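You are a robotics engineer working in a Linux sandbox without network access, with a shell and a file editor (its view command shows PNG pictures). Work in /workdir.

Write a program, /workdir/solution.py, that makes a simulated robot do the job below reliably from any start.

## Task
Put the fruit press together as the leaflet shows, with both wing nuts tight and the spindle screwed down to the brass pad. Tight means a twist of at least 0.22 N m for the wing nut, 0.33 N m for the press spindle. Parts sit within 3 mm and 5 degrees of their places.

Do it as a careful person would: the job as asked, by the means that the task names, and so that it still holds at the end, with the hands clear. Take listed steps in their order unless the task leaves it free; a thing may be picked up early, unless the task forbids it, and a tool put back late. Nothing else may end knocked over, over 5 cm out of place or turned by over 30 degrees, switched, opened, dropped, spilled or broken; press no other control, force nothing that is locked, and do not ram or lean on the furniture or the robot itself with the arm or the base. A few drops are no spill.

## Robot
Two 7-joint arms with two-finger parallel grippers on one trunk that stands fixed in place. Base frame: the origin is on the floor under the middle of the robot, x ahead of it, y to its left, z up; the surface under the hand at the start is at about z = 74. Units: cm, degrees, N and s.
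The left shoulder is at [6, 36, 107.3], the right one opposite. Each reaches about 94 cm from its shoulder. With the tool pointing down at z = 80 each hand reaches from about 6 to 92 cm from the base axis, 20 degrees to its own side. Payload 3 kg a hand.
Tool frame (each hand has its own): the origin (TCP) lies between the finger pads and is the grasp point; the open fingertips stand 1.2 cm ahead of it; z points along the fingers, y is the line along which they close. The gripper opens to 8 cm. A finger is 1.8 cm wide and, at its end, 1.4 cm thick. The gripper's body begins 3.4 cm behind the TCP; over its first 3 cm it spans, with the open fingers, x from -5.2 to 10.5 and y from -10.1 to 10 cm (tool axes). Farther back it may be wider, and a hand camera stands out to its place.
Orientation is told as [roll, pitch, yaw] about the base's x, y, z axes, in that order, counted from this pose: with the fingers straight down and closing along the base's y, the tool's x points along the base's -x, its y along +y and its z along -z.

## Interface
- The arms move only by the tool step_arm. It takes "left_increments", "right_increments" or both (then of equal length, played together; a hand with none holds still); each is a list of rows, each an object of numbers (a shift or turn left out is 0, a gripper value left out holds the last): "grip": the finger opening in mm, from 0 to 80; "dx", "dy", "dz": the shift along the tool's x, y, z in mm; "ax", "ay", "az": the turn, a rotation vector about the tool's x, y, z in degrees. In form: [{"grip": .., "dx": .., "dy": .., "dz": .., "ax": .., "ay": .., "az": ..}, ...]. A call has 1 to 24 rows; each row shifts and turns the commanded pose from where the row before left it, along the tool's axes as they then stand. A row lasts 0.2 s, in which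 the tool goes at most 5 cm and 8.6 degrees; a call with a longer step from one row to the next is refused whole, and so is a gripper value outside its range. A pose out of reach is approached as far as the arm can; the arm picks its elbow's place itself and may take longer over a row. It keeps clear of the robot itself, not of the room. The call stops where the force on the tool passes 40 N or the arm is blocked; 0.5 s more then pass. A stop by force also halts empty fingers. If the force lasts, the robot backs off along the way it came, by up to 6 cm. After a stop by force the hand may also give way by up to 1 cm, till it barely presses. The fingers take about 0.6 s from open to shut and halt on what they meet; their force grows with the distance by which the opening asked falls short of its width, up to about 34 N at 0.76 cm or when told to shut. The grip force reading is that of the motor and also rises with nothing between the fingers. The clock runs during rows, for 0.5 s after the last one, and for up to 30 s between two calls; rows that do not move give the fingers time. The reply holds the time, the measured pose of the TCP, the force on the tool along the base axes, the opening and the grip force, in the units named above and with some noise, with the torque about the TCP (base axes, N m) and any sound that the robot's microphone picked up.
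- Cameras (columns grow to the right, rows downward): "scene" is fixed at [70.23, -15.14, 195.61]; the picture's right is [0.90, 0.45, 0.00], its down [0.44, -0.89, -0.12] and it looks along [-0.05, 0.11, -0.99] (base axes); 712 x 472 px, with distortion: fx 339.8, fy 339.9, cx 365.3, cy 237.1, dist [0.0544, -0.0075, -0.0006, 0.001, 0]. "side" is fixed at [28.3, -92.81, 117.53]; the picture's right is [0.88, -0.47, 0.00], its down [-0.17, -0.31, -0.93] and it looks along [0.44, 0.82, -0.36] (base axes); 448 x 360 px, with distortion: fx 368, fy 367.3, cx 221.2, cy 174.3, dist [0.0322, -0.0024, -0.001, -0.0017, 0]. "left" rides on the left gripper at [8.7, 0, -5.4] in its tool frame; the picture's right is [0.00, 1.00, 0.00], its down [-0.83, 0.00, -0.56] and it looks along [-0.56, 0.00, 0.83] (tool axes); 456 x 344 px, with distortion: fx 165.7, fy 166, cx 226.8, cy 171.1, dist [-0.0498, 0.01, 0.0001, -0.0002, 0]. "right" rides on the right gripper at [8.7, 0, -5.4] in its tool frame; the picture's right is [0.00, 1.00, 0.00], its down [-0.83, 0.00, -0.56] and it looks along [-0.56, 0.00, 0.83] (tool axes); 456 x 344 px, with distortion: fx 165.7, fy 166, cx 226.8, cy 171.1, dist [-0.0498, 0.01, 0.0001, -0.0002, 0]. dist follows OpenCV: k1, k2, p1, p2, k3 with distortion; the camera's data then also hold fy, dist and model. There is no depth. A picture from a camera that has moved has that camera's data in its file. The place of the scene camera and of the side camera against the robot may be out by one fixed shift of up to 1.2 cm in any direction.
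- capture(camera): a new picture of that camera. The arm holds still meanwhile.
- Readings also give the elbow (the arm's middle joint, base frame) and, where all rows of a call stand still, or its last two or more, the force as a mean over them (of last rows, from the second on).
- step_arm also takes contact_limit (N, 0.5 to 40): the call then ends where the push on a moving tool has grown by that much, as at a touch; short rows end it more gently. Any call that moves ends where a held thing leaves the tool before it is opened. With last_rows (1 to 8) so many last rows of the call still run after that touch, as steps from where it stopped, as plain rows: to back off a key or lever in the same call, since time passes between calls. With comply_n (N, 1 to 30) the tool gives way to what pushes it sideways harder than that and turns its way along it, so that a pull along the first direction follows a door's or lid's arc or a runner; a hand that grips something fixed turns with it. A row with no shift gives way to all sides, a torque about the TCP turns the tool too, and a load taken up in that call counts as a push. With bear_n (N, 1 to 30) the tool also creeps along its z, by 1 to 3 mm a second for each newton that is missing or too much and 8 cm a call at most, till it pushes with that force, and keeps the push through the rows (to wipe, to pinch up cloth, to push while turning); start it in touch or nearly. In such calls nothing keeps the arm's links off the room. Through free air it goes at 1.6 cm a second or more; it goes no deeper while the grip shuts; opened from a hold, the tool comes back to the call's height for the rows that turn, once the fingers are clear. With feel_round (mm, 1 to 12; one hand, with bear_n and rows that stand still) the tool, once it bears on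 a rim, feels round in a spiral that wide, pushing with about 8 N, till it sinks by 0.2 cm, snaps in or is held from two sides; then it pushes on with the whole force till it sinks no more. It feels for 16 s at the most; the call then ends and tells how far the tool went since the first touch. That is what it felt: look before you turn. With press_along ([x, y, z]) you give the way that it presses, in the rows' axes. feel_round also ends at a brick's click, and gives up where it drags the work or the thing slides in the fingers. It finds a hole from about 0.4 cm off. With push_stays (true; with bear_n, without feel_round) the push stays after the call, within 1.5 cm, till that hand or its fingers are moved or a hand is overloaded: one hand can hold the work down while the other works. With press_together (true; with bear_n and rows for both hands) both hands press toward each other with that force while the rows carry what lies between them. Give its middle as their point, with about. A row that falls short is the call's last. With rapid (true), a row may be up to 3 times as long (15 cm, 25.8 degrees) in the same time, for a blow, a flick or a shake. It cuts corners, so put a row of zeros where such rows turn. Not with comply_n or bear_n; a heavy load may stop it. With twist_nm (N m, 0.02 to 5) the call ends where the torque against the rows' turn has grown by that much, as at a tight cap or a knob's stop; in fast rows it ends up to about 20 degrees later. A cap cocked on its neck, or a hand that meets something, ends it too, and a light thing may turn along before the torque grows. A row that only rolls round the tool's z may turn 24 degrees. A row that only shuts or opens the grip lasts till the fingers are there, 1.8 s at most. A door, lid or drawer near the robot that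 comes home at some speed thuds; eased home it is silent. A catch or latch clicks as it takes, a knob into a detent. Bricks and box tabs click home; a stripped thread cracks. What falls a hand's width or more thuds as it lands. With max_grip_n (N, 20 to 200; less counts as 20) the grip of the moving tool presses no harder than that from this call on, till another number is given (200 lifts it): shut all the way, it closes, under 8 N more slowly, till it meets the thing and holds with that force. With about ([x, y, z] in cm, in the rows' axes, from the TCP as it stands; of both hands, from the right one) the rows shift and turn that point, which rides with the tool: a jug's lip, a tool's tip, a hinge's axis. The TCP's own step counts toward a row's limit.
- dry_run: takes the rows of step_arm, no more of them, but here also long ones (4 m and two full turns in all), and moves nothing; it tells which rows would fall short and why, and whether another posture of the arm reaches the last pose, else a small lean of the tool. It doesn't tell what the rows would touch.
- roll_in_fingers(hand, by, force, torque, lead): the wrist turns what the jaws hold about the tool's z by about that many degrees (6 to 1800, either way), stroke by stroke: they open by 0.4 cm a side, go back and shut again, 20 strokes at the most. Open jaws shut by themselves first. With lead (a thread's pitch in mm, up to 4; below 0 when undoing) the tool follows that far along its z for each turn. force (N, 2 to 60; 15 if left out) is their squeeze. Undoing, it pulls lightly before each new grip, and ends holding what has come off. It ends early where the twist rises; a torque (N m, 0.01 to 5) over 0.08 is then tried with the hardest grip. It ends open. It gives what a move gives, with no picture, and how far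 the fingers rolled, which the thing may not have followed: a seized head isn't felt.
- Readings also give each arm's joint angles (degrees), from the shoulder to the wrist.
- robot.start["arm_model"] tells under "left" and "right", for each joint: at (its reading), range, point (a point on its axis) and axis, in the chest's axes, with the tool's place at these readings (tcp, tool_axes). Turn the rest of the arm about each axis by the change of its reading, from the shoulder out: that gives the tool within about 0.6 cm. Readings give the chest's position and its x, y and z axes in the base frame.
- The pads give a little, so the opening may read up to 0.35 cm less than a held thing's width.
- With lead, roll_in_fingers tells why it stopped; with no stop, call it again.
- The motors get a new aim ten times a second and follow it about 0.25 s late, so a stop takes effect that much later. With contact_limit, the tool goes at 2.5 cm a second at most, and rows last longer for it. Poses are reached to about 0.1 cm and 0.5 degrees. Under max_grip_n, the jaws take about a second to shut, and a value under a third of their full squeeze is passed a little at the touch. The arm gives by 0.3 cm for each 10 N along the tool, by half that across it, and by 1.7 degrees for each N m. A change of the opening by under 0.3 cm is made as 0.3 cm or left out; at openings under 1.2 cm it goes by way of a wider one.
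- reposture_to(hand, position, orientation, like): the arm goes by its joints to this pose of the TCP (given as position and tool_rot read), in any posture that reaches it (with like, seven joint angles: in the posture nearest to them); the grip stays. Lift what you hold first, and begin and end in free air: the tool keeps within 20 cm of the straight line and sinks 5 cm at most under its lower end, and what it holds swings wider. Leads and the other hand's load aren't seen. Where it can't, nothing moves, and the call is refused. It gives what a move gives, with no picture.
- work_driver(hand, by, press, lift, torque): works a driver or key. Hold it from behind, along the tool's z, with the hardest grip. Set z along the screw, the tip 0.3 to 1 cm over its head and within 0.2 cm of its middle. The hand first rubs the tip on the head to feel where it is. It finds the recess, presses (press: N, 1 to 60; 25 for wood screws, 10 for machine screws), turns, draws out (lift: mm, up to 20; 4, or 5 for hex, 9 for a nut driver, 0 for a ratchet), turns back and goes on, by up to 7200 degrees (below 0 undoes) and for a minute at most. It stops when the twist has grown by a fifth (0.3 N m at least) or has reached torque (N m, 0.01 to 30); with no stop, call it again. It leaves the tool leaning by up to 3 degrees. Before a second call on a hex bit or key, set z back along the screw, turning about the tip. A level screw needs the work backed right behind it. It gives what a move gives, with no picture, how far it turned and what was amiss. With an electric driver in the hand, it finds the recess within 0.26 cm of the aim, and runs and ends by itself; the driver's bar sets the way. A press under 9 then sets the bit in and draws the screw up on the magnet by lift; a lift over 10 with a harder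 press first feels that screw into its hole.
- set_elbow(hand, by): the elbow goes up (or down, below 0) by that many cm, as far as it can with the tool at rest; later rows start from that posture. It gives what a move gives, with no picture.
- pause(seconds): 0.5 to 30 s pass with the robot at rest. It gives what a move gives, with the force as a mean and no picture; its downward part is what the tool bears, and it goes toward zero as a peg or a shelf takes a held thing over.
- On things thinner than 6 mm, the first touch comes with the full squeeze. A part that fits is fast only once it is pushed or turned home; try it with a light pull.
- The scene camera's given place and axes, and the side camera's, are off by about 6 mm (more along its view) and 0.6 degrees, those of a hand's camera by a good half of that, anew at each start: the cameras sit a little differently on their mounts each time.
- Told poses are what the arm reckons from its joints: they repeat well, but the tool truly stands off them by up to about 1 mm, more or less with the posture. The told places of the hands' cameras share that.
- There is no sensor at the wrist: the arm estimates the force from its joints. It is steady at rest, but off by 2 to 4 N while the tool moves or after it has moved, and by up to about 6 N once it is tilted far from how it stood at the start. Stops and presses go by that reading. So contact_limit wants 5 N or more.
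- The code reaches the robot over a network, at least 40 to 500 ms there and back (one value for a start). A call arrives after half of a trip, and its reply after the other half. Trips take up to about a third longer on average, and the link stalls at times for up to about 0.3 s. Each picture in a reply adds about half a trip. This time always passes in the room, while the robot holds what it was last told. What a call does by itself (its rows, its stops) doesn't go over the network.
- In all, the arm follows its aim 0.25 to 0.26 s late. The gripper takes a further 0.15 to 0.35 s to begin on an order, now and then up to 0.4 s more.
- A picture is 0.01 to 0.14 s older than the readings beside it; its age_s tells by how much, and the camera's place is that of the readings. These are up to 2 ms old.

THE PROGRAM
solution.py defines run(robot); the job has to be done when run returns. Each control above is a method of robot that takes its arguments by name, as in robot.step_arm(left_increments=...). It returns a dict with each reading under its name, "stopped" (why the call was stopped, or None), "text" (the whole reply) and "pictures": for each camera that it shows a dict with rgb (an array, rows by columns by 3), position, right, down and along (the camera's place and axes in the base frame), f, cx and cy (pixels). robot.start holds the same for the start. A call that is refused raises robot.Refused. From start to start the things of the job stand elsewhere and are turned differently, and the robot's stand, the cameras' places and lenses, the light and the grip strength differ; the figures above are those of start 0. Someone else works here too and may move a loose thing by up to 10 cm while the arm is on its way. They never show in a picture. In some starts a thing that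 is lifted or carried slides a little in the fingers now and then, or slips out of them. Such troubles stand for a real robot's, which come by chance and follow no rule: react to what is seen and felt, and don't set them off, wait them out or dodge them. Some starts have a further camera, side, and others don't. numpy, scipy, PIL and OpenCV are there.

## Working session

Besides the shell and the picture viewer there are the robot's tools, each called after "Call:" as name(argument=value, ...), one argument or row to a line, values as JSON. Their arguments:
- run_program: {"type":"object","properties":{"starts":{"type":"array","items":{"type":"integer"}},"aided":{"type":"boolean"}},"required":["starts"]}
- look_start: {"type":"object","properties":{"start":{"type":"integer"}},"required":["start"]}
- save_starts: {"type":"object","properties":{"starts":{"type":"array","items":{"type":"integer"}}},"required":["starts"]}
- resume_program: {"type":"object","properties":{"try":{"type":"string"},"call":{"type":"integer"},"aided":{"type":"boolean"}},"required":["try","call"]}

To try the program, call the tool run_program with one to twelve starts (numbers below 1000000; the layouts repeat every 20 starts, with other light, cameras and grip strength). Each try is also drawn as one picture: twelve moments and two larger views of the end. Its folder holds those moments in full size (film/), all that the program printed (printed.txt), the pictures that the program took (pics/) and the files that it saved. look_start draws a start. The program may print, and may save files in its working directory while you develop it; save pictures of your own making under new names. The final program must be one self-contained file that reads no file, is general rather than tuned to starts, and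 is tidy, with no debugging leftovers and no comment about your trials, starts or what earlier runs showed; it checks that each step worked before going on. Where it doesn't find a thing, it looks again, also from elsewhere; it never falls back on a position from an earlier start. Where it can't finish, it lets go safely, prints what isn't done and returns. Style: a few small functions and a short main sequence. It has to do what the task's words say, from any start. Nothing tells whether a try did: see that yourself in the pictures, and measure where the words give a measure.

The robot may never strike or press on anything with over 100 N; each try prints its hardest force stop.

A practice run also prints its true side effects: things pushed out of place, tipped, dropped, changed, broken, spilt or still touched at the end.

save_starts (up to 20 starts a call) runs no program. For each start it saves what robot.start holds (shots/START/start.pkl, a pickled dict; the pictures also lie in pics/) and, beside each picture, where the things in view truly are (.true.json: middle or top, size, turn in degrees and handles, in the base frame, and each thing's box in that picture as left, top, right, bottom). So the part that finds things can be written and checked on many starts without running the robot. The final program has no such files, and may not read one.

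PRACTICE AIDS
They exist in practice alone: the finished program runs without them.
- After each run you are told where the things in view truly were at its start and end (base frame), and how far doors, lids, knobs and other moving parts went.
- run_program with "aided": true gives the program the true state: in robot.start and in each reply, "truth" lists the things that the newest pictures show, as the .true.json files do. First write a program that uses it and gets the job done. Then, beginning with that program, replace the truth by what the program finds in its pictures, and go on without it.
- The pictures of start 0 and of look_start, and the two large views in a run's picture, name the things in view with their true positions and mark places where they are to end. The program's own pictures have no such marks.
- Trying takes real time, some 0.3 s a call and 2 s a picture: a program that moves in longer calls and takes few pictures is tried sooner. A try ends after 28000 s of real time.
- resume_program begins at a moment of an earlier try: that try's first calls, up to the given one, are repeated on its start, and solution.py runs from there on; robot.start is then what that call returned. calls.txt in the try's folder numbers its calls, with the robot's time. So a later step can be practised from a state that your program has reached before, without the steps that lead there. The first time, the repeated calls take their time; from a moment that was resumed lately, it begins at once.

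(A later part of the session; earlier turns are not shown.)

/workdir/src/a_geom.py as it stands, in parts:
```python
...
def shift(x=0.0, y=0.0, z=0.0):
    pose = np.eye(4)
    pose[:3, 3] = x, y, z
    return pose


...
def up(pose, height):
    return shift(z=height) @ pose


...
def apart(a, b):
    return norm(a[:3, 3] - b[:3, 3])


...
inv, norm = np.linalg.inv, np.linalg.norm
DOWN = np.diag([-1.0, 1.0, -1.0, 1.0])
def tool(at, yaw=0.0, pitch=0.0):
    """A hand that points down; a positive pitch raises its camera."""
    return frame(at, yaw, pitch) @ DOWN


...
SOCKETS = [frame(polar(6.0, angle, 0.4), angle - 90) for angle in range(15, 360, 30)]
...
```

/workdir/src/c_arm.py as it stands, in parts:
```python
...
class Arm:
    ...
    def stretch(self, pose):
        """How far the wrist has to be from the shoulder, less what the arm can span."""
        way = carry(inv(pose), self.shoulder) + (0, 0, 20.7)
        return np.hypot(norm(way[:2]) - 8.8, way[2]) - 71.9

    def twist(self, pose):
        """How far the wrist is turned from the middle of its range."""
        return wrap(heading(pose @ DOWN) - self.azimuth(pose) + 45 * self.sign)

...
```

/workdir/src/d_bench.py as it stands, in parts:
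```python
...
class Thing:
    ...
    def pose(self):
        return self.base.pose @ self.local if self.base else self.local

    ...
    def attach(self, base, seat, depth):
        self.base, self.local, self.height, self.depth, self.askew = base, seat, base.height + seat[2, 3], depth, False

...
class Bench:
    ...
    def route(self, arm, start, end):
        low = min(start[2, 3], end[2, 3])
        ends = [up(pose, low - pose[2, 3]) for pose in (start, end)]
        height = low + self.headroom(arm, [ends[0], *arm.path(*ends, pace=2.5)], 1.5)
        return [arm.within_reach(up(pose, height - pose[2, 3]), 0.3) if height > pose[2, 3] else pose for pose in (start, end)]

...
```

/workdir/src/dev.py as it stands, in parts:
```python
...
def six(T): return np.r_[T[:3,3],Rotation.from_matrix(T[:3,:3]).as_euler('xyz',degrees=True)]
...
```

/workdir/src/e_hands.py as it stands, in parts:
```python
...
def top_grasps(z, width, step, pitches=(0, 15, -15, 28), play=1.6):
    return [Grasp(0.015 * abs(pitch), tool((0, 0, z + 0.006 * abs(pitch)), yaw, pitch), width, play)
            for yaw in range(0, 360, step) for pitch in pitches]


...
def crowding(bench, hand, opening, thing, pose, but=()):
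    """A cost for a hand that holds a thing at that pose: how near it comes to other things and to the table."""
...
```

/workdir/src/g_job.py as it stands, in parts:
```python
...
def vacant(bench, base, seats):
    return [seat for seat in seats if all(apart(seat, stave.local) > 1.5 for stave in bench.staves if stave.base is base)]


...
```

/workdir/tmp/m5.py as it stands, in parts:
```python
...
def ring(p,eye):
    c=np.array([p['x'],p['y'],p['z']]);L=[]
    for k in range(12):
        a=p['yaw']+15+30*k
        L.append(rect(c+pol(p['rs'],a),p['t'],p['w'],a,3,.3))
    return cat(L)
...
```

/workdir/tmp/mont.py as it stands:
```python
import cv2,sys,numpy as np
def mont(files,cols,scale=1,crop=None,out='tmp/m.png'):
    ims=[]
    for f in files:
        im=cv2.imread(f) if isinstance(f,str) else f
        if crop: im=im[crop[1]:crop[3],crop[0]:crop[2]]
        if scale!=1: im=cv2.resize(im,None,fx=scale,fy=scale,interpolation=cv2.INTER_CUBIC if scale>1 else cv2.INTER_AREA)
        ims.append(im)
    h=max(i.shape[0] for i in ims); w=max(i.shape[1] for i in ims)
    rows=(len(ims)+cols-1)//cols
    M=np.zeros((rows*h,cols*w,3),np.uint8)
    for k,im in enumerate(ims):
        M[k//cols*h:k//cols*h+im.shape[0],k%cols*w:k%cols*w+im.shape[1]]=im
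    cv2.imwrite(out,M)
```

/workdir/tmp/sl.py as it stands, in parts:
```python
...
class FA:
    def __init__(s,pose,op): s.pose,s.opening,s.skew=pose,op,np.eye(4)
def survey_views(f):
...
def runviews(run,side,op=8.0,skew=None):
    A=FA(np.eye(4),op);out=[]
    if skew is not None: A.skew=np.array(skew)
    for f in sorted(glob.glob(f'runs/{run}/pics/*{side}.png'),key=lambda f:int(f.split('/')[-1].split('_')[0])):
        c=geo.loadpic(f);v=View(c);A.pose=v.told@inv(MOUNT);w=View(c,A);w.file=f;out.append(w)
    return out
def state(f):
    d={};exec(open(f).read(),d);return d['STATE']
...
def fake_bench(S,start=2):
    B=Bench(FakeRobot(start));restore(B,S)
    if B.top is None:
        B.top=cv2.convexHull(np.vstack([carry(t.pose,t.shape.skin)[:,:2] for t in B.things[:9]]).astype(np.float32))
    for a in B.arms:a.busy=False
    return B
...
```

Call:
run_program(
  starts=[0,3,4,5],
  aided=true,
)

```text
start 0: the program ran to its end; ended at 462 s after 331 calls; force stops 0; side effects: none; picture: runs/028_start0/film.png
truly, at the start (base frame, cm): press pan middle [72.9, 1.4, 82.9], turned -93.0 degrees; socket ring middle [85.6, 43.7, 75.0], turned 129.0 degrees; oak stave middle [58.5, 44.2, 79.6], turned -92.0 degrees; oak stave middle [58.3, 39.6, 79.6], turned -92.0 degrees; oak stave middle [58.1, 35.0, 79.6], turned -92.0 degrees; oak stave middle [57.9, 30.4, 79.6], turned -92.0 degrees; oak stave middle [57.8, 25.8, 79.6], turned -92.0 degrees; oak stave middle [57.6, 21.2, 79.6], turned -92.0 degrees; oak stave middle [64.5, 44.0, 79.6], turned -92.0 degrees; oak stave middle [64.3, 39.4, 79.6], turned -92.0 degrees; oak stave middle [64.1, 34.8, 79.6], turned -92.0 degrees; oak stave middle [63.9, 30.2, 79.6], turned -92.0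 degrees; oak stave middle [63.7, 25.6, 79.6], turned -92.0 degrees; oak stave middle [63.6, 21.0, 79.6], turned -92.0 degrees; top hoop middle [89.1, -27.4, 74.7], turned 139.0 degrees; beech ram middle [79.2, -49.2, 79.4], turned -119.0 degrees
truly, at the end (base frame, cm): press pan middle [72.9, 1.4, 82.9], turned -93.0 degrees; socket ring middle [74.1, 1.3, 78.0], turned 87.0 degrees; oak stave middle [58.5, 44.2, 79.6], turned -92.0 degrees; oak stave middle [58.3, 39.6, 79.6], turned -92.0 degrees; oak stave middle [58.1, 35.0, 79.6], turned -92.0 degrees; oak stave middle [57.9, 30.4, 79.6], turned -92.0 degrees; oak stave middle [57.8, 25.8, 79.6], turned -92.0 degrees; oak stave middle [60.8, 24.8, 77.1], turned -28.0 degrees; oak stave middle [64.5, 44.0, 79.6], turned -92.0 degrees; oak stave middle [64.3, 39.4, 79.6], turned -92.0 degrees; oak stave middle [64.1, 34.8, 79.6], turned -92.0 degrees; oak stave middle [64.4, 30.6, 79.7], turned -92.0 degrees; oak stave middle [64.1, 25.6, 79.6], turned -92.0 degrees; oak stave middle [68.3, 0.1, 82.4], turned -78.0 degrees; top hoop middle [89.1, -27.4, 74.7], turned 139.0 degrees; beech ram middle [79.2, -49.2, 79.4], turned -119.0 degrees
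   0.     0.   -91.98] [  68.42    3.17   86.86    0.      0.   -108.04]
  sight rack [-0.05 -0.06  0.04  0.    0.    0.01] 0.65
  sight rack [ 0.04 -0.05 -0.02  0.    0.    0.74] 0.43
    [s015]
Setback with the staves: the rack is not where it was.
    [s016]
##### seat_stave
=== state at 349.9
spot pan [74.43  1.03 74.    0.    0.    0.  ] 0.89
  sight pan [ 0.02  0.05  0.03  0.    0.   -0.01] 0.79
spot rack [61.34 32.91 74.    0.    0.   90.  ] 0.9
  sight rack [-0.28  0.39 -0.1   0.    0.   -1.94] 0.73
choose stave 0.08 [ 63.72  25.63  84.1    0.     0.   -91.94] [  68.4     3.18   86.87    0.      0.   -108.06]
  sight rack [-0.05 -0.1   0.03  0.    0.   -0.07] 0.61
  sight rack [0.04 0.03 0.09 0.   0.   1.  ] 0.39
    [s017]
Setback with the staves: the rack is not where it was.
    [s018]
##### seat_stave
=== state at 377.1
spot pan [74.08  1.69 74.    0.    0.    0.  ] 0.89
  sight pan [0.01 0.01 0.02 0.   0.   0.02] 0.79
spot rack [61.05 32.58 74.    0.    0.   90.  ] 0.9
  sight rack [ 0.04  0.11 -0.12  0.    0.   -1.95] 0.73
choose stave 0.08 [ 63.71  25.62  84.08   0.     0.   -91.95] [  68.41    3.17   86.86    0.      0.   -108.04]
  sight rack [-0.03 -0.09  0.05  0.    0.   -0.16] 0.65
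  sight rack [ 0.01 -0.01  0.    0.    0.    0.96] 0.41
    [s019]
Setback with the staves: the rack is not where it was.
    [s020]
##### seat_stave
=== state at 403.9
spot pan [74.09  1.69 74.    0.    0.    0.  ] 0.89
  sight pan [-0.   -0.    0.01  0.    0.   -0.  ] 0.8
spot rack [61.03 32.59 74.    0.    0.   90.  ] 0.9
  sight rack [ 0.04  0.11 -0.11  0.    0.   -1.93] 0.73
choose stave 0.08 [ 63.69  25.64  84.09   0.     0.   -91.93] [  68.41    3.16   86.87    0.      0.   -108.04]
  sight rack [-0.04 -0.09  0.04  0.    0.   -0.1 ] 0.61
  sight rack [ 0.03 -0.02  0.08  0.    0.    1.28] 0.4
    [s021]
Setback with the staves: the rack is not where it was.
    [s022]
##### seat_stave
=== state at 430.9
spot pan [74.42  1.68 74.    0.    0.    0.  ] 0.89
  sight pan [ 0.    0.    0.01  0.    0.   -0.01] 0.79
spot rack [61.35 32.59 74.    0.    0.   90.  ] 0.89
  sight rack [ 0.02  0.39 -0.11  0.    0.   -1.97] 0.74
choose stave 0.08 [ 63.72  25.61  84.09   0.     0.   -91.97] [  68.41    3.15   86.86    0.      0.   -108.05]
  sight rack [-0.05 -0.05  0.05  0.    0.   -0.15] 0.64
  sight rack [ 0.03 -0.05  0.    0.    0.    0.98] 0.38
    [s023]
Setback with the staves: the rack is not where it was.
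    [s024]
Not done: the staves and all that follows.

start 3: the program ran to its end; ended at 646 s after 431 calls; force stops 0; side effects: none; picture: runs/028_start3/film.png
truly, at the start (base frame, cm): press pan middle [73.7, 0.0, 82.9], turned -95.0 degrees; socket ring middle [92.2, 35.8, 75.0], turned 134.0 degrees; oak stave middle [57.9, 45.1, 79.6], turned -86.0 degrees; oak stave middle [58.2, 40.5, 79.6], turned -86.0 degrees; oak stave middle [58.5, 35.9, 79.6], turned -86.0 degrees; oak stave middle [58.8, 31.3, 79.6], turned -86.0 degrees; oak stave middle [59.1, 26.7, 79.6], turned -86.0 degrees; oak stave middle [59.4, 22.1, 79.6], turned -86.0 degrees; oak stave middle [63.9, 45.5, 79.6], turned -86.0 degrees; oak stave middle [64.2, 40.9, 79.6], turned -86.0 degrees; oak stave middle [64.5, 36.3, 79.6], turned -86.0 degrees; oak stave middle [64.8, 31.7, 79.6], turned -86.0 degrees; oak stave middle [65.1, 27.1, 79.6], turned -86.0 degrees; oak stave middle [65.4, 22.5, 79.6], turned -86.0 degrees; top hoop middle [86.8, -22.5, 74.7], turned -90.0 degrees; beech ram middle [85.3, -45.5, 79.4], turned -165.0 degrees
truly, at the end (base frame, cm): press pan middle [73.7, 0.0, 82.9], turned -95.0 degrees; socket ring middle [74.9, -0.1, 78.0], turned 84.0 degrees; oak stave middle [57.9, 45.1, 79.6], turned -86.0 degrees; oak stave middle [58.2, 40.5, 79.6], turned -86.0 degrees; oak stave middle [58.5, 35.9, 79.6], turned -86.0 degrees; oak stave middle [58.8, 31.3, 79.6], turned -86.0 degrees; oak stave middle [68.9, -1.0, 82.4], turned -81.0 degrees; oak stave middle [80.5, -2.3, 82.4], turned -111.0 degrees; oak stave middle [63.9, 45.5, 79.6], turned -86.0 degrees; oak stave middle [64.2, 40.9, 79.6], turned -86.0 degrees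; oak stave middle [64.5, 36.3, 79.6], turned -86.0 degrees; oak stave middle [64.8, 31.7, 79.6], turned -86.0 degrees; oak stave middle [65.1, 27.1, 79.6], turned -86.0 degrees; oak stave middle [78.7, -4.8, 82.4], turned 39.0 degrees; top hoop middle [86.8, -22.5, 74.7], turned -90.0 degrees; beech ram middle [85.3, -45.5, 79.4], turned -165.0 degrees
0.58] 0.89 0.65
    cand [  61.64  -12.49   78.84   -0.01    0.22 -124.15] 0.69 0.64
    cand [ 61.19 -12.25  78.88  -0.13   0.25 -82.25] 0.6 0.42
    cand [  61.44  -12.42   78.9     2.76    2.22 -152.94] 0.64 0.57
  search 6 1.6 [  61.66  -12.48   78.83 -179.99    0.06 -121.02]
    [s026]
    cand [  61.69  -12.5    78.89  179.85   -0.22 -119.27] 0.83 0.78
    cand [  61.69  -12.5    78.89  179.85   -0.22 -119.28] 0.83 0.78
    cand [  61.69  -12.5    78.9  -179.85    0.22   60.68] 0.83 0.77
    cand [  61.69  -12.5    78.9  -179.85    0.22   60.75] 0.83 0.77
    cand [  61.69  -12.5    78.89 -179.85    0.22   60.67] 0.83 0.77
    cand [  61.69  -12.5    78.9   179.85   -0.22 -119.29] 0.82 0.78
    cand [  61.69  -12.5    78.9  -179.85    0.22   60.71] 0.83 0.77
    cand [  61.69  -12.5    78.9  -179.85    0.22   60.65] 0.82 0.77
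    cand [ 61.69 -12.5   78.9    0.15   0.22  60.77] 0.83 0.75
    cand [ 61.69 -12.5   78.9    0.15   0.22  60.67] 0.82 0.75
    cand [  61.56  -12.45   78.92   -0.42    0.21 -105.14] 0.66 0.71
  search 7 1.61 [  61.69  -12.5    78.89  179.85   -0.22 -119.28]
    [s027]
##### seat_stave
=== state at 595.0
spot pan [74.63  0.25 74.    0.    0.    0.  ] 0.82
  sight pan [-0.2  -0.16 -0.17  0.    0.    0.06] 0.66
choose stave 0.04 [  61.67  -12.51   83.6     0.      0.   -119.28] [ 68.88  -1.    86.91   0.     0.   -80.62]
  sight stave [ 0.12  0.19 -0.    0.    0.   -0.54] 0.97
  sight stave [ 0.02 -0.02 -0.    0.    0.   -0.57] 0.97
  shut t=623.8 [  61.72  -12.68   83.49    0.      0.   -120.2 ] F [-0.1 -1.8  1.9] T [ 0.02 -0.07  0.14] open 0.92 41.1  
  held [-0.05  0.    0.01  0.   -0.03  0.  ] 0.96 [-0.17  0.    0.17  0.02  0.17  0.  ] 1.0
  sight ring [-0.18 -0.15  0.1   0.    0.   -0.18] 0.9
    [s028]
  held [-0.03  0.01  0.01 -0.04 -0.01  0.01] 0.93 [-0.15  0.    0.16 -0.14  0.27  0.  ] 0.98
  sight ring [ 0.01 -0.03  0.01  0.    0.    0.08] 0.91
    [s029]
  miss [-0.04 -0.05 -0.09 -0.07  0.06  0.12]
  STOP t=635.8 [ 69.02  -1.06  86.93  -0.1    0.1  -80.4 ] F [-0.1 -0.7  2.1] T [ 0.1  -0.11  0.07] open 0.92 41.8 stopped in row 6 (left hand): the force on the tool changed  
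  lowered, 0.00 left t=635.8 [ 69.02  -1.06  86.93  -0.1    0.1  -80.4 ] F [-0.1 -0.7  2.1] T [ 0.1  -0.11  0.07] open 0.92 41.8 stopped in row 6 (left hand): the force on the tool changed  
  stands [ 0.06  0.03 -0.11  0.62 -0.26  0.28] 0.97
    [s030]
Setback with the staves: no way to take the stave to its place.
    [s031]
The press is together.

start 4: the program ran to its end; ended at 653 s after 398 calls; force stops 0; side effects: none; picture: runs/028_start4/film.png
truly, at the start (base frame, cm): press pan middle [61.8, 1.8, 82.9], turned -94.0 degrees; socket ring middle [65.1, 43.1, 75.0], turned -11.0 degrees; oak stave middle [37.4, 43.1, 79.6], turned -89.0 degrees; oak stave middle [37.5, 38.5, 79.6], turned -89.0 degrees; oak stave middle [37.5, 33.9, 79.6], turned -89.0 degrees; oak stave middle [37.6, 29.3, 79.6], turned -89.0 degrees; oak stave middle [37.7, 24.7, 79.6], turned -89.0 degrees; oak stave middle [37.8, 20.1, 79.6], turned -89.0 degrees; oak stave middle [43.4, 43.2, 79.6], turned -89.0 degrees; oak stave middle [43.5, 38.6, 79.6], turned -89.0 degrees; oak stave middle [43.5, 34.0, 79.6], turned -89.0 degrees; oak stave middle [43.6, 29.4, 79.6], turned -89.0 degrees; oak stave middle [43.7, 24.8, 79.6], turned -89.0 degrees; oak stave middle [43.8, 20.2, 79.6], turned -89.0 degrees; top hoop middle [67.3, -22.2, 74.7], turned 162.0 degrees; beech ram middle [63.9, -38.5, 79.4], turned -177.0 degrees
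truly, at the end (base frame, cm): press pan middle [61.8, 1.8, 82.9], turned -94.0 degrees; socket ring middle [63.0, 1.8, 78.0], turned -94.0 degrees; oak stave middle [37.4, 43.1, 79.6], turned -89.0 degrees; oak stave middle [37.5, 38.5, 79.6], turned -89.0 degrees; oak stave middle [37.5, 33.9, 79.6], turned -89.0 degrees; oak stave middle [67.5, 5.7, 82.4], turned -49.0 degrees; oak stave middle [68.8, 2.9, 82.4], turned -79.0 degrees; oak stave middle [68.6, -0.1, 82.4], turned -109.0 degrees; oak stave middle [43.4, 43.2, 79.6], turned -89.0 degrees; oak stave middle [43.5, 38.6, 79.6], turned -89.0 degrees; oak stave middle [43.5, 34.0, 79.6], turned -89.0 degrees; oak stave middle [62.3, 2.9, 78.6], turned -8.0 degrees; oak stave middle [64.1, -4.1, 82.4], turned 11.0 degrees; oak stave middle [66.9, -2.8, 82.4], turned 42.0 degrees; top hoop middle [67.3, -22.2, 74.7], turned 162.0 degrees; beech ram middle [63.9, -38.5, 79.4], turned -177.0 degrees
5.8   84.18 179.97   0.28 -45.42] 0.59 0.68
  search 7 1.39 [ 67.43   5.81  82.45  -1.12   0.6  -46.44]
    [s024]
##### seat_stave
=== state at 550.6
spot pan [62.66  1.78 74.    0.    0.    0.  ] 0.64
  sight pan [ 0.03 -0.1  -0.02  0.    0.   -0.13] 0.69
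spot rack [41.16 31.35 74.    0.    0.   90.  ] 0.96
  sight rack [0.38 0.61 0.04 0.   0.   1.04] 0.76
choose stave 1.46 [ 43.59  29.48  84.33   0.   -15.   -88.96] [ 61.04  -3.86  87.15   0.   -15.   -18.72]
  sight rack [ 0.04  0.04 -0.03  0.    0.    0.07] 0.79
  sight rack [ 0.01  0.    0.04  0.    0.   -0.01] 0.75
  shut t=580.4 [ 43.57  29.45  84.25  -0.1  -15.   -88.8 ] F [ 0.8 -0.7  0.8] T [0.35 0.05 0.09] open 0.94 23.1  
@@@ INJECT stave at [43.55 29.53 87.34]
Setback with the staves: the stave has slipped out of the fingers.
    [s025]
##### retrieve
=== state at 596.1
    cand [ 60.77  -3.63  82.54  -0.7   -3.23 163.93] 0.45 -0.89
    cand [ 62.3    2.77  78.82 -75.46  31.48  -0.77] 0.7 0.94
    cand [ 62.28   2.9   78.46 -76.62  11.69  -5.41] 0.8 0.85
    cand [ 62.3    2.77  78.82 -75.49  31.57  -0.77] 0.7 0.94
    cand [ 62.3    2.77  78.82 -75.52  31.58  -0.81] 0.7 0.94
    cand [ 62.1    2.84  79.01 -62.41  74.59  14.07] 0.52 0.91
    cand [ 62.3    2.77  78.82 -75.48  31.31  -0.83] 0.69 0.94
    cand [ 62.28   2.88  78.59 -56.52  59.41  17.64] 0.49 0.76
    cand [ 62.3    2.77  78.82  75.37 -31.59 179.34] 0.7 0.93
    cand [ 62.19   2.93  78.4  -77.08  -2.48  -8.86] 0.85 0.83
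    cand [ 62.3    2.77  78.82  75.43 -31.61 179.29] 0.7 0.93
  search 8 1.68 [ 62.19   2.93  78.4  -77.08  -2.48  -8.86]
    [s026]
    cand [ 62.22   2.92  78.36 -76.72  -1.42  -8.39] 0.83 0.81
    cand [ 62.26   2.87  78.54 -72.67  42.24   3.73] 0.75 0.8
    cand [ 62.26   2.87  78.54 -72.67  42.3    3.74] 0.75 0.8
    cand [ 62.26   2.88  78.54 -72.56  42.42   3.86] 0.75 0.8
    cand [ 62.26   2.88  78.54 -72.59  42.43   3.84] 0.75 0.8
    cand [ 62.22   2.92  78.37 -76.88   0.78  -7.97] 0.82 0.81
    cand [ 62.22   2.92  78.36 -76.76  -0.89  -8.28] 0.83 0.81
    cand [  62.26    2.87   78.54   72.66  -42.25 -176.25] 0.75 0.85
    cand [ 62.26   2.87  78.54 -72.57  42.54   3.88] 0.75 0.8
    cand [ 62.27   2.87  78.55 -72.76  41.89   3.6 ] 0.75 0.8
    cand [ 62.27   2.87  78.55 -72.72  42.     3.64] 0.75 0.8
  search 9 1.64 [ 62.22   2.92  78.36 -76.76  -0.89  -8.28]
    [s027]
  lies stave [ 62.22   2.92  78.36 -76.76  -0.89  -8.28]
@@@ GIVE UP stave no way to pick up the fallen stave
The press is together.

start 5: the program ran to its end; ended at 673 s after 362 calls; force stops 0; side effects: none; picture: runs/028_start5/film.png
truly, at the start (base frame, cm): press pan middle [62.2, -5.1, 82.9], turned -89.0 degrees; socket ring middle [73.1, 16.5, 75.0], turned 1.0 degrees; oak stave middle [49.0, 40.2, 79.6], turned -86.0 degrees; oak stave middle [49.3, 35.6, 79.6], turned -86.0 degrees; oak stave middle [49.6, 31.1, 79.6], turned -86.0 degrees; oak stave middle [49.8, 26.5, 79.6], turned -86.0 degrees; oak stave middle [50.1, 21.9, 79.6], turned -86.0 degrees; oak stave middle [50.4, 17.3, 79.6], turned -86.0 degrees; oak stave middle [55.0, 40.6, 79.6], turned -86.0 degrees; oak stave middle [55.2, 36.0, 79.6], turned -86.0 degrees; oak stave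 middle [55.5, 31.4, 79.6], turned -86.0 degrees; oak stave middle [55.8, 26.9, 79.6], turned -86.0 degrees; oak stave middle [56.1, 22.3, 79.6], turned -86.0 degrees; oak stave middle [56.4, 17.7, 79.6], turned -86.0 degrees; top hoop middle [78.0, -27.7, 74.7], turned -79.0 degrees; beech ram middle [71.5, -43.8, 79.4], turned -92.0 degrees
truly, at the end (base frame, cm): press pan middle [62.2, -5.1, 82.9], turned -89.0 degrees; socket ring middle [63.3, -5.1, 78.0], turned -89.0 degrees; oak stave middle [49.0, 40.2, 79.6], turned -86.0 degrees; oak stave middle [49.3, 35.6, 79.6], turned -86.0 degrees; oak stave middle [49.6, 31.1, 79.6], turned -86.0 degrees; oak stave middle [49.8, 26.5, 79.6], turned -86.0 degrees; oak stave middle [50.1, 21.9, 79.6], turned -86.0 degrees; oak stave middle [67.6, -9.2, 82.4], turned -134.0 degrees; oak stave middle [55.0, 40.6, 79.6], turned -86.0 degrees; oak stave middle [55.2, 36.0, 79.6], turned -86.0 degrees; oak stave middle [55.5, 31.4, 79.6], turned -86.0 degrees; oak stave middle [55.8, 26.9, 79.6], turned -86.0 degrees; oak stave middle [56.1, 22.3, 79.6], turned -86.0 degrees; oak stave middle [70.0, 18.1, 79.0], turned 120.0 degrees; top hoop middle [78.0, -27.7, 74.7], turned -79.0 degrees; beech ram middle [71.5, -43.8, 79.4], turned -92.0 degrees
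    cand [ 70.12  18.21  79.52  -0.52   0.46 171.67] 0.66 0.67
    cand [ 70.34  18.4   78.82  -2.4    3.27 177.74] 0.53 0.67
    cand [ 70.05  18.17  78.85  -0.62  -0.26 123.11] 0.88 0.57
    cand [70.02 18.12 78.44  1.94 -1.51 -9.31] 0.64 0.55
    cand [ 70.17  18.31  79.38  -4.54   1.73 160.1 ] 0.52 0.69
    cand [69.97 18.09 79.38  1.95 -1.84 -8.51] 0.64 0.63
    cand [ 70.35  18.41  78.82  -2.45   3.51 178.59] 0.54 0.67
    cand [ 70.36  18.41  78.63 177.59   3.34 178.31] 0.56 0.65
    cand [70.31 18.38 78.62  1.79 -2.45 -2.88] 0.5 0.65
    cand [ 70.21  18.29  78.6   -5.58   6.94 177.59] 0.52 0.62
  search 6 1.45 [ 70.05  18.17  78.85  -0.62  -0.26 123.11]
    [s019]
    cand [ 70.    18.11  78.86   0.12  -0.05 121.31] 0.87 0.68
    cand [ 69.99  18.1   78.85   0.15  -0.08 120.89] 0.84 0.68
    cand [ 69.99  18.1   78.85   0.15  -0.08 120.95] 0.85 0.68
    cand [ 70.    18.11  78.86  -0.12   0.05 -58.7 ] 0.87 0.7
    cand [ 70.    18.11  78.86 179.88   0.05 -58.7 ] 0.87 0.7
    cand [ 69.99  18.1   78.85 179.81   0.07 -59.43] 0.83 0.69
    cand [ 70.    18.11  78.86   0.12  -0.05 121.28] 0.87 0.68
    cand [ 70.    18.11  78.86  -0.08   0.09 -58.54] 0.86 0.7
    cand [  69.99   18.1    78.85 -179.85   -0.08  120.86] 0.84 0.72
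    cand [ 70.    18.11  78.86 179.9    0.05 -58.56] 0.86 0.7
    cand [ 69.99  18.1   78.85 179.83   0.07 -59.28] 0.83 0.69
  search 7 1.57 [ 70.    18.11  78.86  -0.12   0.05 -58.7 ]
    [s020]
##### seat_stave
=== state at 611.0
spot pan [63.72 -4.71 74.    0.    0.    0.  ] 0.88
  sight pan [-0.07  0.04 -0.01  0.    0.    0.01] 0.76
choose stave 0.2 [ 69.99  18.1   83.6    0.     0.   -58.7 ] [  69.13   -6.52   86.96    0.      0.   -104.17]
  sight stave [ 0.04  0.02 -0.    0.    0.   -1.57] 0.97
  sight stave [-0.02 -0.   -0.01  0.    0.    0.61] 0.95
  shut t=648.1 [ 69.99  18.07  83.6    0.1    0.3  -59.7 ] F [ 0.2  0.  -1.6] T [-0.06  0.12  0.22] open 0.94 36.1  
Setback with the staves: the left hand did not arrive (out of reach).
    [s021]
  held [-0.01 -0.01  0.01 -0.03  0.01 -0.  ] 0.96 [-0.1  -0.    0.13 -0.05  0.25 -0.  ] 0.99
  STOP t=665.4 [ 70.    18.04  83.59  -0.1    0.4  -60.2 ] F [-0.9  2.4  0.6] T [-0.16  0.13  0.19] open 0.94 36.1 stopped in row 6 (left hand): the force on the tool changed  
  set down, -0.03 left t=665.4 [ 70.    18.04  83.59  -0.1    0.4  -60.2 ] F [-0.9  2.4  0.6] T [-0.16  0.13  0.19] open 0.94 36.1 stopped in row 6 (left hand): the force on the tool changed  
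The press is together.
```

```bash
cd /workdir; for s in 0 3 4 5; do echo "=========== $s"; grep -v "cand\|\[s0\|  held\|=== state\|  sight\|  miss\|STOP\|^spot\|  shut\|  stands" runs/028_start$s/printed.txt | cut -c1-135 | sed 's/  */ /g' | awk 'NR>5' | head -48; done
```

```text
=========== 0
##### seat_ring
 rods [-0.02 -0.02 0.04 0. 0. 0.1 ] 0.84
choose ring 0.52 [ 80.86 39.85 75.32 0. 0. -50.63] [ 67.93 1.67 78.46 0. 0. -93.02]
 lowered, 12.68 left t=133.0 [ 67.86 1.63 91.06 0.2 0.2 -93.4 ] F [-0.2 -1.6 -2.4] T [0.18 0.09 0.09] open 2.2 33.9 
 lowered, -0.12 left t=145.9 [ 67.98 1.68 78.27 0.2 0.2 -93.5 ] F [-1.6 -0.8 0.1] T [ 0.11 0.01 -0.07] open 2.2 34.0 stoppe
##### seat_stave
choose stave 0.04 [ 63.5 20.99 84.06 0. 0. -92.1 ] [ 68.2 0.1 86.96 0. 0. -78.02]
@@@ INJECT stave at [68.21 0.12 88.87]
Setback with the staves: the stave has slipped out of the fingers.
##### retrieve
 search 0 1.54 [ 68.37 0.08 82.11 -0.34 0.04 108.26]
 search 1 1.54 [ 68.35 0.07 82.09 -0.04 -0.11 -75.53]
##### seat_stave
choose stave 0.07 [ 57.48 21.24 84.07 0. 0. -92.1 ] [ 68.41 3.16 86.87 0. 0. -108.05]
@@@ INJECT stave at [57.62 21.2 87.11]
Setback with the staves: the stave has slipped out of the fingers.
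##### retrieve
 search 2 1.35 [ 60.69 24.74 77.53 -96.8 5.15 -26.87]
 search 3 1.31 [ 60.71 24.84 77.66 -87.62 49.9 154.77]
 lies stave [ 60.71 24.84 77.66 -87.62 49.9 154.77]
@@@ GIVE UP stave no way to pick up the fallen stave
##### seat_stave
choose stave 0.08 [ 63.72 25.63 84.09 0. 0. -91.99] [ 68.42 3.18 86.85 0. 0. -108.03]
Setback with the staves: the rack is not where it was.
##### seat_stave
choose stave 0.08 [ 63.71 25.63 84.09 0. 0. -91.98] [ 68.42 3.17 86.86 0. 0. -108.04]
Setback with the staves: the rack is not where it was.
##### seat_stave
choose stave 0.08 [ 63.72 25.63 84.1 0. 0. -91.94] [ 68.4 3.18 86.87 0. 0. -108.06]
Setback with the staves: the rack is not where it was.
##### seat_stave
choose stave 0.08 [ 63.71 25.62 84.08 0. 0. -91.95] [ 68.41 3.17 86.86 0. 0. -108.04]
Setback with the staves: the rack is not where it was.
##### seat_stave
choose stave 0.08 [ 63.69 25.64 84.09 0. 0. -91.93] [ 68.41 3.16 86.87 0. 0. -108.04]
Setback with the staves: the rack is not where it was.
##### seat_stave
choose stave 0.08 [ 63.72 25.61 84.09 0. 0. -91.97] [ 68.41 3.15 86.86 0. 0. -108.05]
Setback with the staves: the rack is not where it was.
Not done: the staves and all that follows.
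=========== 3
##### seat_ring
 rods [-0.04 0.03 -0.05 0. 0. 0.09] 0.84
choose ring 1.34 [ 87.9 31.54 75.62 0. -15. -45.95] [ 68.83 0.44 78.6 -0. -15. -95.46]
 lowered, 12.64 left t=142.6 [ 68.84 0.46 91.28 -0.1 -15.1 -95. ] F [-1.3 -1.3 -3.1] T [ 0.05 -0.26 0.18] open 2.21 42.1 
 lowered, 0.02 left t=155.9 [ 68.82 0.37 78.66 0. -15.1 -94.9 ] F [-1.2 0. -1.3] T [ 0.11 -0.22 0.12] open 2.21 42.3 stoppe
##### seat_stave
choose stave 0.03 [ 59.45 22.13 84.13 0. 0. -86.1 ] [ 69.03 -1.14 87.01 0. 0. -80.46]
 lowered, -0.14 left t=193.6 [ 69.03 -1.01 86.91 0.1 0.1 -80.8 ] F [-0.5 -0.5 5.5] T [ 0.21 0.12 -0.03] open 0.92 41.9 
choose stave 0.74 [ 69.03 -1.21 87.12 0. -15. 99.53] [ 80.57 -2.31 87.12 0. -15. 69.53]
 lowered, -0.02 left t=226.6 [ 80.49 -2.18 86.98 -0.9 -14.7 69.3 ] F [-3.5 -1.4 8. ] T [0.1 0.08 0.09] open 0.92 42.1 
##### seat_stave
choose stave 0.03 [ 65.52 22.49 84.1 0. 0. -86.05] [ 68.9 -0.88 87.02 0. 0. -81.01]
@@@ INJECT stave at [65.47 22.47 87.11]
Setback with the staves: the stave has slipped out of the fingers.
##### retrieve
 search 0 1.78 [67.79 -5.73 78.04 98.73 4.86 61.97]
 search 1 1.75 [ 67.73 -5.7 78.23 81.86 -14.86 -116.51]
 lies stave [ 67.73 -5.7 78.23 81.86 -14.86 -116.51]
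choose stave 2.47 [ 64.34 -3.53 79.84 -15.17 -11.46 -23.43] [ 62. -10.92 83.19 0. 70. 90. ]
 in the way 0
 set down, -0.29 left t=331.1 [ 61.91 -11.12 83.95 0.7 68.2 90.5 ] F [1.4 1.4 0. ] T [ 0.01 -0.08 0.05] open 2.31 42.2 
##### retrieve
 search 2 1.46 [ 62.03 -11.98 78.85 179.88 -0.36 173.68]
 search 3 1.55 [ 61.98 -11.93 78.93 179.87 -0.03 175.07]
##### seat_stave
choose stave 0.09 [ 61.98 -11.92 83.6 0. 0. -4.93] [ 68.92 -0.87 86.92 0. 0. -80.51]
 lowered, -0.08 left t=416.7 [ 69.05 -1.09 87.02 0.4 -0.4 -80.7 ] F [-1.2 0.5 6.8] T [-0.03 0.01 0.07] open 0.92 41.5 
choose stave 1.85 [ 69.11 -1.07 87.12 0. -15. 99.65] [ 78.85 -4.68 87.12 -0. -15. 39.65]
 lowered, -0.02 left t=451.7 [ 78.65 -4.8 87.07 -0.3 -14.6 39.8 ] F [-3.9 -0.1 8.4] T [-0.12 0.03 0.04] open 0.92 42.3 
##### seat_stave
choose stave 0.04 [ 59.18 26.74 84.16 0. 0. -86. ] [ 68.93 -0.89 86.99 0. 0. -80.69]
@@@ INJECT stave at [68.93 -0.89 90.04]
Setback with the staves: the stave has slipped out of the fingers.
##### retrieve
 search 4 1.53 [ 68.62 -1.71 83.31 -4.87 -7.05 106.38]
 search 5 1.57 [68.73 -1.63 82.95 -3.81 -7.86 97.93]
 lies stave [68.73 -1.63 82.95 -3.81 -7.86 97.93]
choose stave 0.51 [68.54 -2.18 86.9 -3.77 2.12 97.27] [ 62.02 -11.97 83. 0. 10. 60. ]
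 in the way 0
 set down, 0.99 left t=555.3 [ 62. -11.98 84.24 -0.1 12.2 59.6 ] F [ 1.3 -0.2 0.2] T [0.23 0.12 0.07] open 0.9 41.8 stopped i
##### retrieve
 search 6 1.6 [ 61.66 -12.48 78.83 -179.99 0.06 -121.02]
 search 7 1.61 [ 61.69 -12.5 78.89 179.85 -0.22 -119.28]
##### seat_stave
choose stave 0.04 [ 61.67 -12.51 83.6 0. 0. -119.28] [ 68.88 -1. 86.91 0. 0. -80.62]
 lowered, 0.00 left t=635.8 [ 69.02 -1.06 86.93 -0.1 0.1 -80.4 ] F [-0.1 -0.7 2.1] T [ 0.1 -0.11 0.07] open 0.92 41.8 stoppe
Setback with the staves: no way to take the stave to its place.
The press is together.
=========== 4
##### seat_ring
 rods [-0.02 0. -0.12 0. 0. 0.01] 0.71
choose ring 0.53 [ 66.21 49.14 75.66 0. 0. -10.53] [ 69.07 1.31 78.52 0. 0. -94.11]
 lowered, 12.73 left t=146.3 [ 69.01 1.3 91.21 -0.3 -0.3 -94.1 ] F [ 0.4 -0.3 -2.1] T [ 0.05 -0.03 -0.01] open 2.18 23.5 
 lowered, 0.18 left t=159.9 [ 69.07 1.28 78.65 -0.3 -0.3 -94.1 ] F [0.4 0.4 0.3] T [-0.11 -0.1 0.07] open 2.18 22.8 stopped i
##### seat_stave
choose stave 0.05 [ 37.81 20.19 84.21 0. 0. -88.92] [ 68.61 -0.21 87.02 0. 0. -109.11]
 lowered, -0.07 left t=199.8 [ 68.69 -0.13 87.05 -0.1 0.1 -109.1 ] F [-1. 0. 7.4] T [ 0.12 -0.06 0.12] open 0.96 23.1
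##### seat_stave
choose stave 0.4 [ 43.74 20.27 84.34 0. 15. -89.03] [66.82 -2.81 87.21 -0. 15. 40.93]
@@@ INJECT stave at [66.86 -2.77 89.22]
Setback with the staves: the stave has slipped out of the fingers.
##### retrieve
 search 0 1.5 [ 66.86 -2.79 82.27 0.19 0.15 -141.7 ]
 search 1 1.5 [ 66.95 -2.8 82.25 0.71 0.56 -144.29]
##### seat_stave
choose stave 0.03 [ 37.7 24.73 84.23 0. 0. -88.92] [ 68.84 2.97 87.12 0. 0. -78.77]
@@@ INJECT stave at [68.8 3.09 89.08]
Setback with the staves: the stave has slipped out of the fingers.
##### retrieve
 search 2 1.49 [ 68.87 2.94 82.43 -0.41 0.3 107.72]
 search 3 1.44 [ 68.85 2.98 82.45 0.43 -0.11 -73.22]
##### seat_stave
choose stave 1.07 [ 43.68 24.86 84.32 0. 15. -88.92] [64.12 -4.06 87.19 0. 15. 11.3 ]
@@@ INJECT stave at [ 64.14 -4.07 100.44]
Setback with the staves: the stave has slipped out of the fingers.
##### retrieve
 search 4 1.49 [64.19 -4.08 82.27 -0.14 -0.1 14.32]
 search 5 1.5 [ 64.09 -4.13 82.24 179.86 -0.5 10.29]
##### seat_stave
choose stave 0.31 [ 37.58 29.35 84.22 0. 0. -89. ] [ 67.44 5.77 87.07 0. 0. -48.79]
@@@ INJECT stave at [67.42 5.79 89.06]
Setback with the staves: the stave has slipped out of the fingers.
##### retrieve
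 search 6 1.56 [ 67.44 5.82 82.95 -0.49 0.32 -45.42]
 search 7 1.39 [ 67.43 5.81 82.45 -1.12 0.6 -46.44]
##### seat_stave
choose stave 1.46 [ 43.59 29.48 84.33 0. -15. -88.96] [ 61.04 -3.86 87.15 0. -15. -18.72]
@@@ INJECT stave at [43.55 29.53 87.34]
Setback with the staves: the stave has slipped out of the fingers.
##### retrieve
 search 8 1.68 [ 62.19 2.93 78.4 -77.08 -2.48 -8.86]
 search 9 1.64 [ 62.22 2.92 78.36 -76.76 -0.89 -8.28]
 lies stave [ 62.22 2.92 78.36 -76.76 -0.89 -8.28]
@@@ GIVE UP stave no way to pick up the fallen stave
The press is together.
=========== 5
##### seat_ring
 rods [-0.09 0.03 -0.05 0. 0. 0.02] 0.86
choose ring 0.56 [72.93 22.73 75.49 0. 0. 1.35] [ 69.5 -4.93 78.5 0. 0. -89.25]
 lowered, 12.69 left t=178.3 [ 69.4 -4.93 91.2 -0.2 0.2 -89.7 ] F [-2.6 0.2 -2.8] T [-0.08 -0.34 -0.03] open 2.2 35.9 
 lowered, -0.07 left t=193.8 [ 69.43 -4.98 78.47 0. 0.2 -89.6 ] F [ 1. -1.8 0.7] T [0.09 0.05 0.21] open 2.2 35.7 
##### seat_stave
choose stave 0.64 [ 50.52 17.44 84.16 0. 0. -85.87] [ 67.65 -9.2 87. 0. 0. -134.25]
 lowered, -0.12 left t=244.5 [ 67.7 -9.1 86.89 -0. -0.3 -134. ] F [-2.8 -2.5 6.1] T [0.35 0.1 0.25] open 0.94 36.3 
##### seat_stave
choose stave 0.21 [ 56.45 17.77 84.11 0. 0. -85.89] [ 69.11 -6.46 86.95 0. 0. -103.97]
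@@@ INJECT stave at [56.46 17.73 87.1 ]
Setback with the staves: the stave has slipped out of the fingers.
##### retrieve
 search 0 0.85 [ 63.66 18.73 75.07 90.42 -87.4 -33. ]
 search 1 1.45 [ 63.73 18.65 75.08 -87.16 -87.86 144.08]
 lies stave [ 63.73 18.65 75.08 -87.16 -87.86 144.08]
choose stave 3.88 [ 65.9 22.02 75.64 2.28 -20.09 -123.86] [64.28 30.49 83.01 -0. 70. 60. ]
 in the way 0
 set down, -0.31 left t=369.9 [64.27 30.47 82.9 -0.6 70.8 59.1 ] F [-1.9 -2.6 1. ] T [-0.02 -0.23 0.03] open 1.01 36.5 
##### retrieve
 search 2 1.55 [ 64.07 30.05 78.92 -179.91 0.45 56.38]
 search 3 1.62 [ 64.06 30.03 78.92 -180. -0.35 -123.95]
##### seat_stave
choose stave 0.27 [ 64.04 30. 83.6 0. 0. -123.95] [ 69.1 -6.51 86.97 0. 0. -104.17]
Setback with the staves: the left hand did not arrive (out of reach).
 set down, -0.03 left t=470.0 [ 69.96 18.01 83.57 0.1 -0.1 -59.9 ] F [-0.6 1.1 3.1] T [-0.08 0.02 0.11] open 0.94 35.6 
##### retrieve
 search 4 1.52 [ 70.05 18.06 78.92 -0.34 -0.12 124.08]
 search 5 1.56 [ 69.99 18.02 78.89 -0.14 0.22 -59.11]
##### seat_stave
choose stave 0.2 [ 69.97 18.03 83.6 0. 0. -59.11] [ 69.13 -6.51 86.97 0. 0. -104.18]
Setback with the staves: the left hand did not arrive (out of reach).
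 set down, -0.01 left t=567.8 [ 70.01 18.04 83.57 0.2 0.2 -59.6 ] F [-1.3 1.2 -2.1] T [ 0.04 -0.08 0.15] open 0.94 36.3 stop
##### retrieve
 search 6 1.45 [ 70.05 18.17 78.85 -0.62 -0.26 123.11]
 search 7 1.57 [ 70. 18.11 78.86 -0.12 0.05 -58.7 ]
##### seat_stave
choose stave 0.2 [ 69.99 18.1 83.6 0. 0. -58.7 ] [ 69.13 -6.52 86.96 0. 0. -104.17]
Setback with the staves: the left hand did not arrive (out of reach).
 set down, -0.03 left t=665.4 [ 70. 18.04 83.59 -0.1 0.4 -60.2 ] F [-0.9 2.4 0.6] T [-0.16 0.13 0.19] open 0.94 36.1 stop
The press is together.
```

```bash
cd /workdir; grep -n "dry" runs/028_start*/printed.txt | cut -c1-300 | head; grep -n "43[0-9]\.[0-9]\|44[0-9]\.[0-9]" runs/028_start5/calls.txt | cut -c1-260 | head -20; cat tmp/st5.py | head -40
```

```text
236:236 436.7 s step_arm
237:237 437.0 s dry_run
238:238 441.3 s step_arm
239:239 442.4 s step_arm
240:240 443.4 s step_arm
241:241 443.8 s capture
242:242 445.6 s step_arm
243:243 446.7 s step_arm
244:244 447.0 s capture
245:245 448.5 s step_arm
SKL= np.array([[0.999998, -8e-06, -0.002206, -0.339295], [5e-06, 0.999999, -0.001361, 0.019806], [0.002206, 0.001361, 0.999997, 0.319607], [0.0, 0.0, 0.0, 1.0]])
PANP= np.array([[-0.050134, 0.998742, 0.0, 55.597923], [-0.998742, -0.050134, 0.0, 3.38095], [0.0, 0.0, 1.0, 74.054632], [0.0, 0.0, 0.0, 1.0]])
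RINGP= np.array([[-0.051993, 0.998647, 0.001016, 55.544901], [-0.998638, -0.051988, -0.004318, 3.350819], [-0.004259, -0.001239, 0.99999, 77.077427], [0.0, 0.0, 0.0, 1.0]])
```

```bash
cd /workdir; sed -n 245,256p runs/028_start5/calls.txt; ls runs/028_start5 | head -40 | tr '\n' ' '; cat > tmp/t3.py <<'EOF'
from sl import *
import sl,warnings;warnings.simplefilter("ignore");Bench.call=lambda s,a:None
fs=sorted(glob.glob('runs/028_start3/state_*.txt'))
B=fake_bench(state(fs[-1]))
st=[s for s in B.staves if s.base is None][0];st.attach(B.ring,min(SOCKETS,key=lambda s:apart(B.ring.pose@s,shift(68.9,-1,77))),1.6)
for so in vacant(B,B.ring,SOCKETS):
    p=B.ring.pose@so;print(p[:2,3],round(apart(p,shift(*B.left.shoulder)),1))
    if p[0,3]>77:
      for A in B.arms:
        r=[]
        for g in top_grasps(9.6,1,180):
            h=p@g.pose;r.append((round(float(A.stretch(h)),1),round(float(A.stretch(up(h,16))),1),round(float(A.twist(h))),round(float(crowding(B,h,2.2,st,p)),1)))
        print('   ',A.side,[x for x in r if abs(x[2])<155])
EOF
python3 tmp/t3.py
```

```text
245 448.5 s step_arm
246 450.1 s step_arm
247 451.6 s step_arm
248 453.7 s step_arm
249 458.3 s step_arm
250 458.6 s capture
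251 460.3 s step_arm
252 463.2 s step_arm
253 464.8 s step_arm
254 465.9 s step_arm
255 466.2 s capture
256 467.9 s step_arm
calls.txt film film.png pics printed.txt s000_rod.jpg s001_rod.jpg s002_up.jpg s003_up.jpg s004_up.jpg s005_stands.jpg s006_up.jpg s007_up.jpg s008_up.jpg s009_stands.jpg s010_setback.jpg s011_search.jpg s012_search.jpg s013_search.jpg s014_search.jpg s015_setback.jpg s016_search.jpg s017_search.jpg s018_setback.jpg s019_search.jpg s020_search.jpg s021_setback.jpg search_00.pkl search_01.pkl search_02.pkl search_03.pkl search_04.pkl search_05.pkl search_06.pkl search_07.pkl solution.py state_00009.txt state_00443.txt state_00767.txt state_01116.txt [73.88  6.01] 80.0
[71.05  4.73] 78.1
[69.24  2.2 ] 77.7
[70.21 -3.72] 81.2
[72.73 -5.53] 84.1
[75.82 -5.84] 86.7
[80.77  1.06] 87.8
    left [(1.8, 3.6, -11, 0.0), (5.1, 6.9, -11, 0.0), (-1.0, 0.5, -11, 0.1), (8.1, 9.8, -11, 0.1)]
    right [(2.7, 4.5, -152, 0.0), (1.4, 2.9, -152, 0.0), (4.5, 6.3, -152, 0.1), (0.5, 1.7, -152, 0.1), (2.7, 4.5, 28, 0.0), (4.5, 6.3, 28, 0.1), (1.4, 2.9, 28, 0.0), (6.3, 7.8, 28, 0.2)]
[79.49  3.89] 85.6
    left [(-0.5, 1.3, 18, 0.2), (4.6, 6.6, 18, 0.0), (-5.0, -3.6, 18, 1.5), (9.1, 11.0, 18, 0.0)]
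    right [(2.9, 4.7, -124, 0.2), (4.1, 5.8, -124, 0.0), (2.1, 3.7, -124, 1.5), (5.4, 6.8, -124, 0.0), (2.9, 4.7, 56, 0.5), (2.1, 3.7, 56, inf), (4.1, 5.8, 56, 0.0), (1.7, 2.9, 56, inf)]
[76.97  5.7 ] 82.8
```

```bash
cd /workdir; cat > tmp/t4.py <<'EOF'
from sl import *
import warnings;warnings.simplefilter("ignore")
V=runviews('028_start5','left')
B=fake_bench(state(sorted(glob.glob('runs/028_start5/state_*.txt'))[-1]))
for v in V:
    h=v.hand
    if h[2,3]>99 and h[1,3]<5: print(v.file[-14:],six(h@DOWN),round(B.left.stretch(h),1),round(B.left.twist(h)))
st=[s for s in B.staves if s.base is None][0]
A=B.left;g=tool((0,0,9.6),0);A.load=st;A.held=inv(g);s=up(st.pose@g,2.5);st.local=None;A.opening=1
print([six(p@DOWN) for p in B.route(A,s,tool((69.13,-6.52,89),-104.17))])
EOF
python3 tmp/t4.py
```

```text
Traceback (most recent call last):
  File "/workdir/tmp/t4.py", line 3, in <module>
    V=runviews('028_start5','left')
  File "/workdir/tmp/sl.py", line 13, in runviews
    c=geo.loadpic(f);v=View(c);A.pose=v.told@inv(MOUNT);w=View(c,A);w.file=f;out.append(w)
                                                          ~~~~^^^^^
  File "<string>", line 277, in __init__
AttributeError: 'FA' object has no attribute 'side'
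```

```bash
cd /workdir; sed -i 's/s.pose,s.opening,s.skew=pose,op,np.eye(4)/s.pose,s.opening,s.skew,s.side=pose,op,np.eye(4),""/' tmp/sl.py; python3 tmp/t4.py
```

```text
s/160_left.png [  67.63   -9.    103.01   -0.     -0.3  -134.06] -2.4 -53
s/193_left.png [ 65.92  -0.33 102.91  -0.11  -0.14 -99.1 ] -8.5 -23
[array([ 69.99,  18.1 ,  98.47,   0.  ,   0.  , -58.7 ]), array([  69.13,   -6.52,   98.47,    0.  ,    0.  , -104.17])]
```

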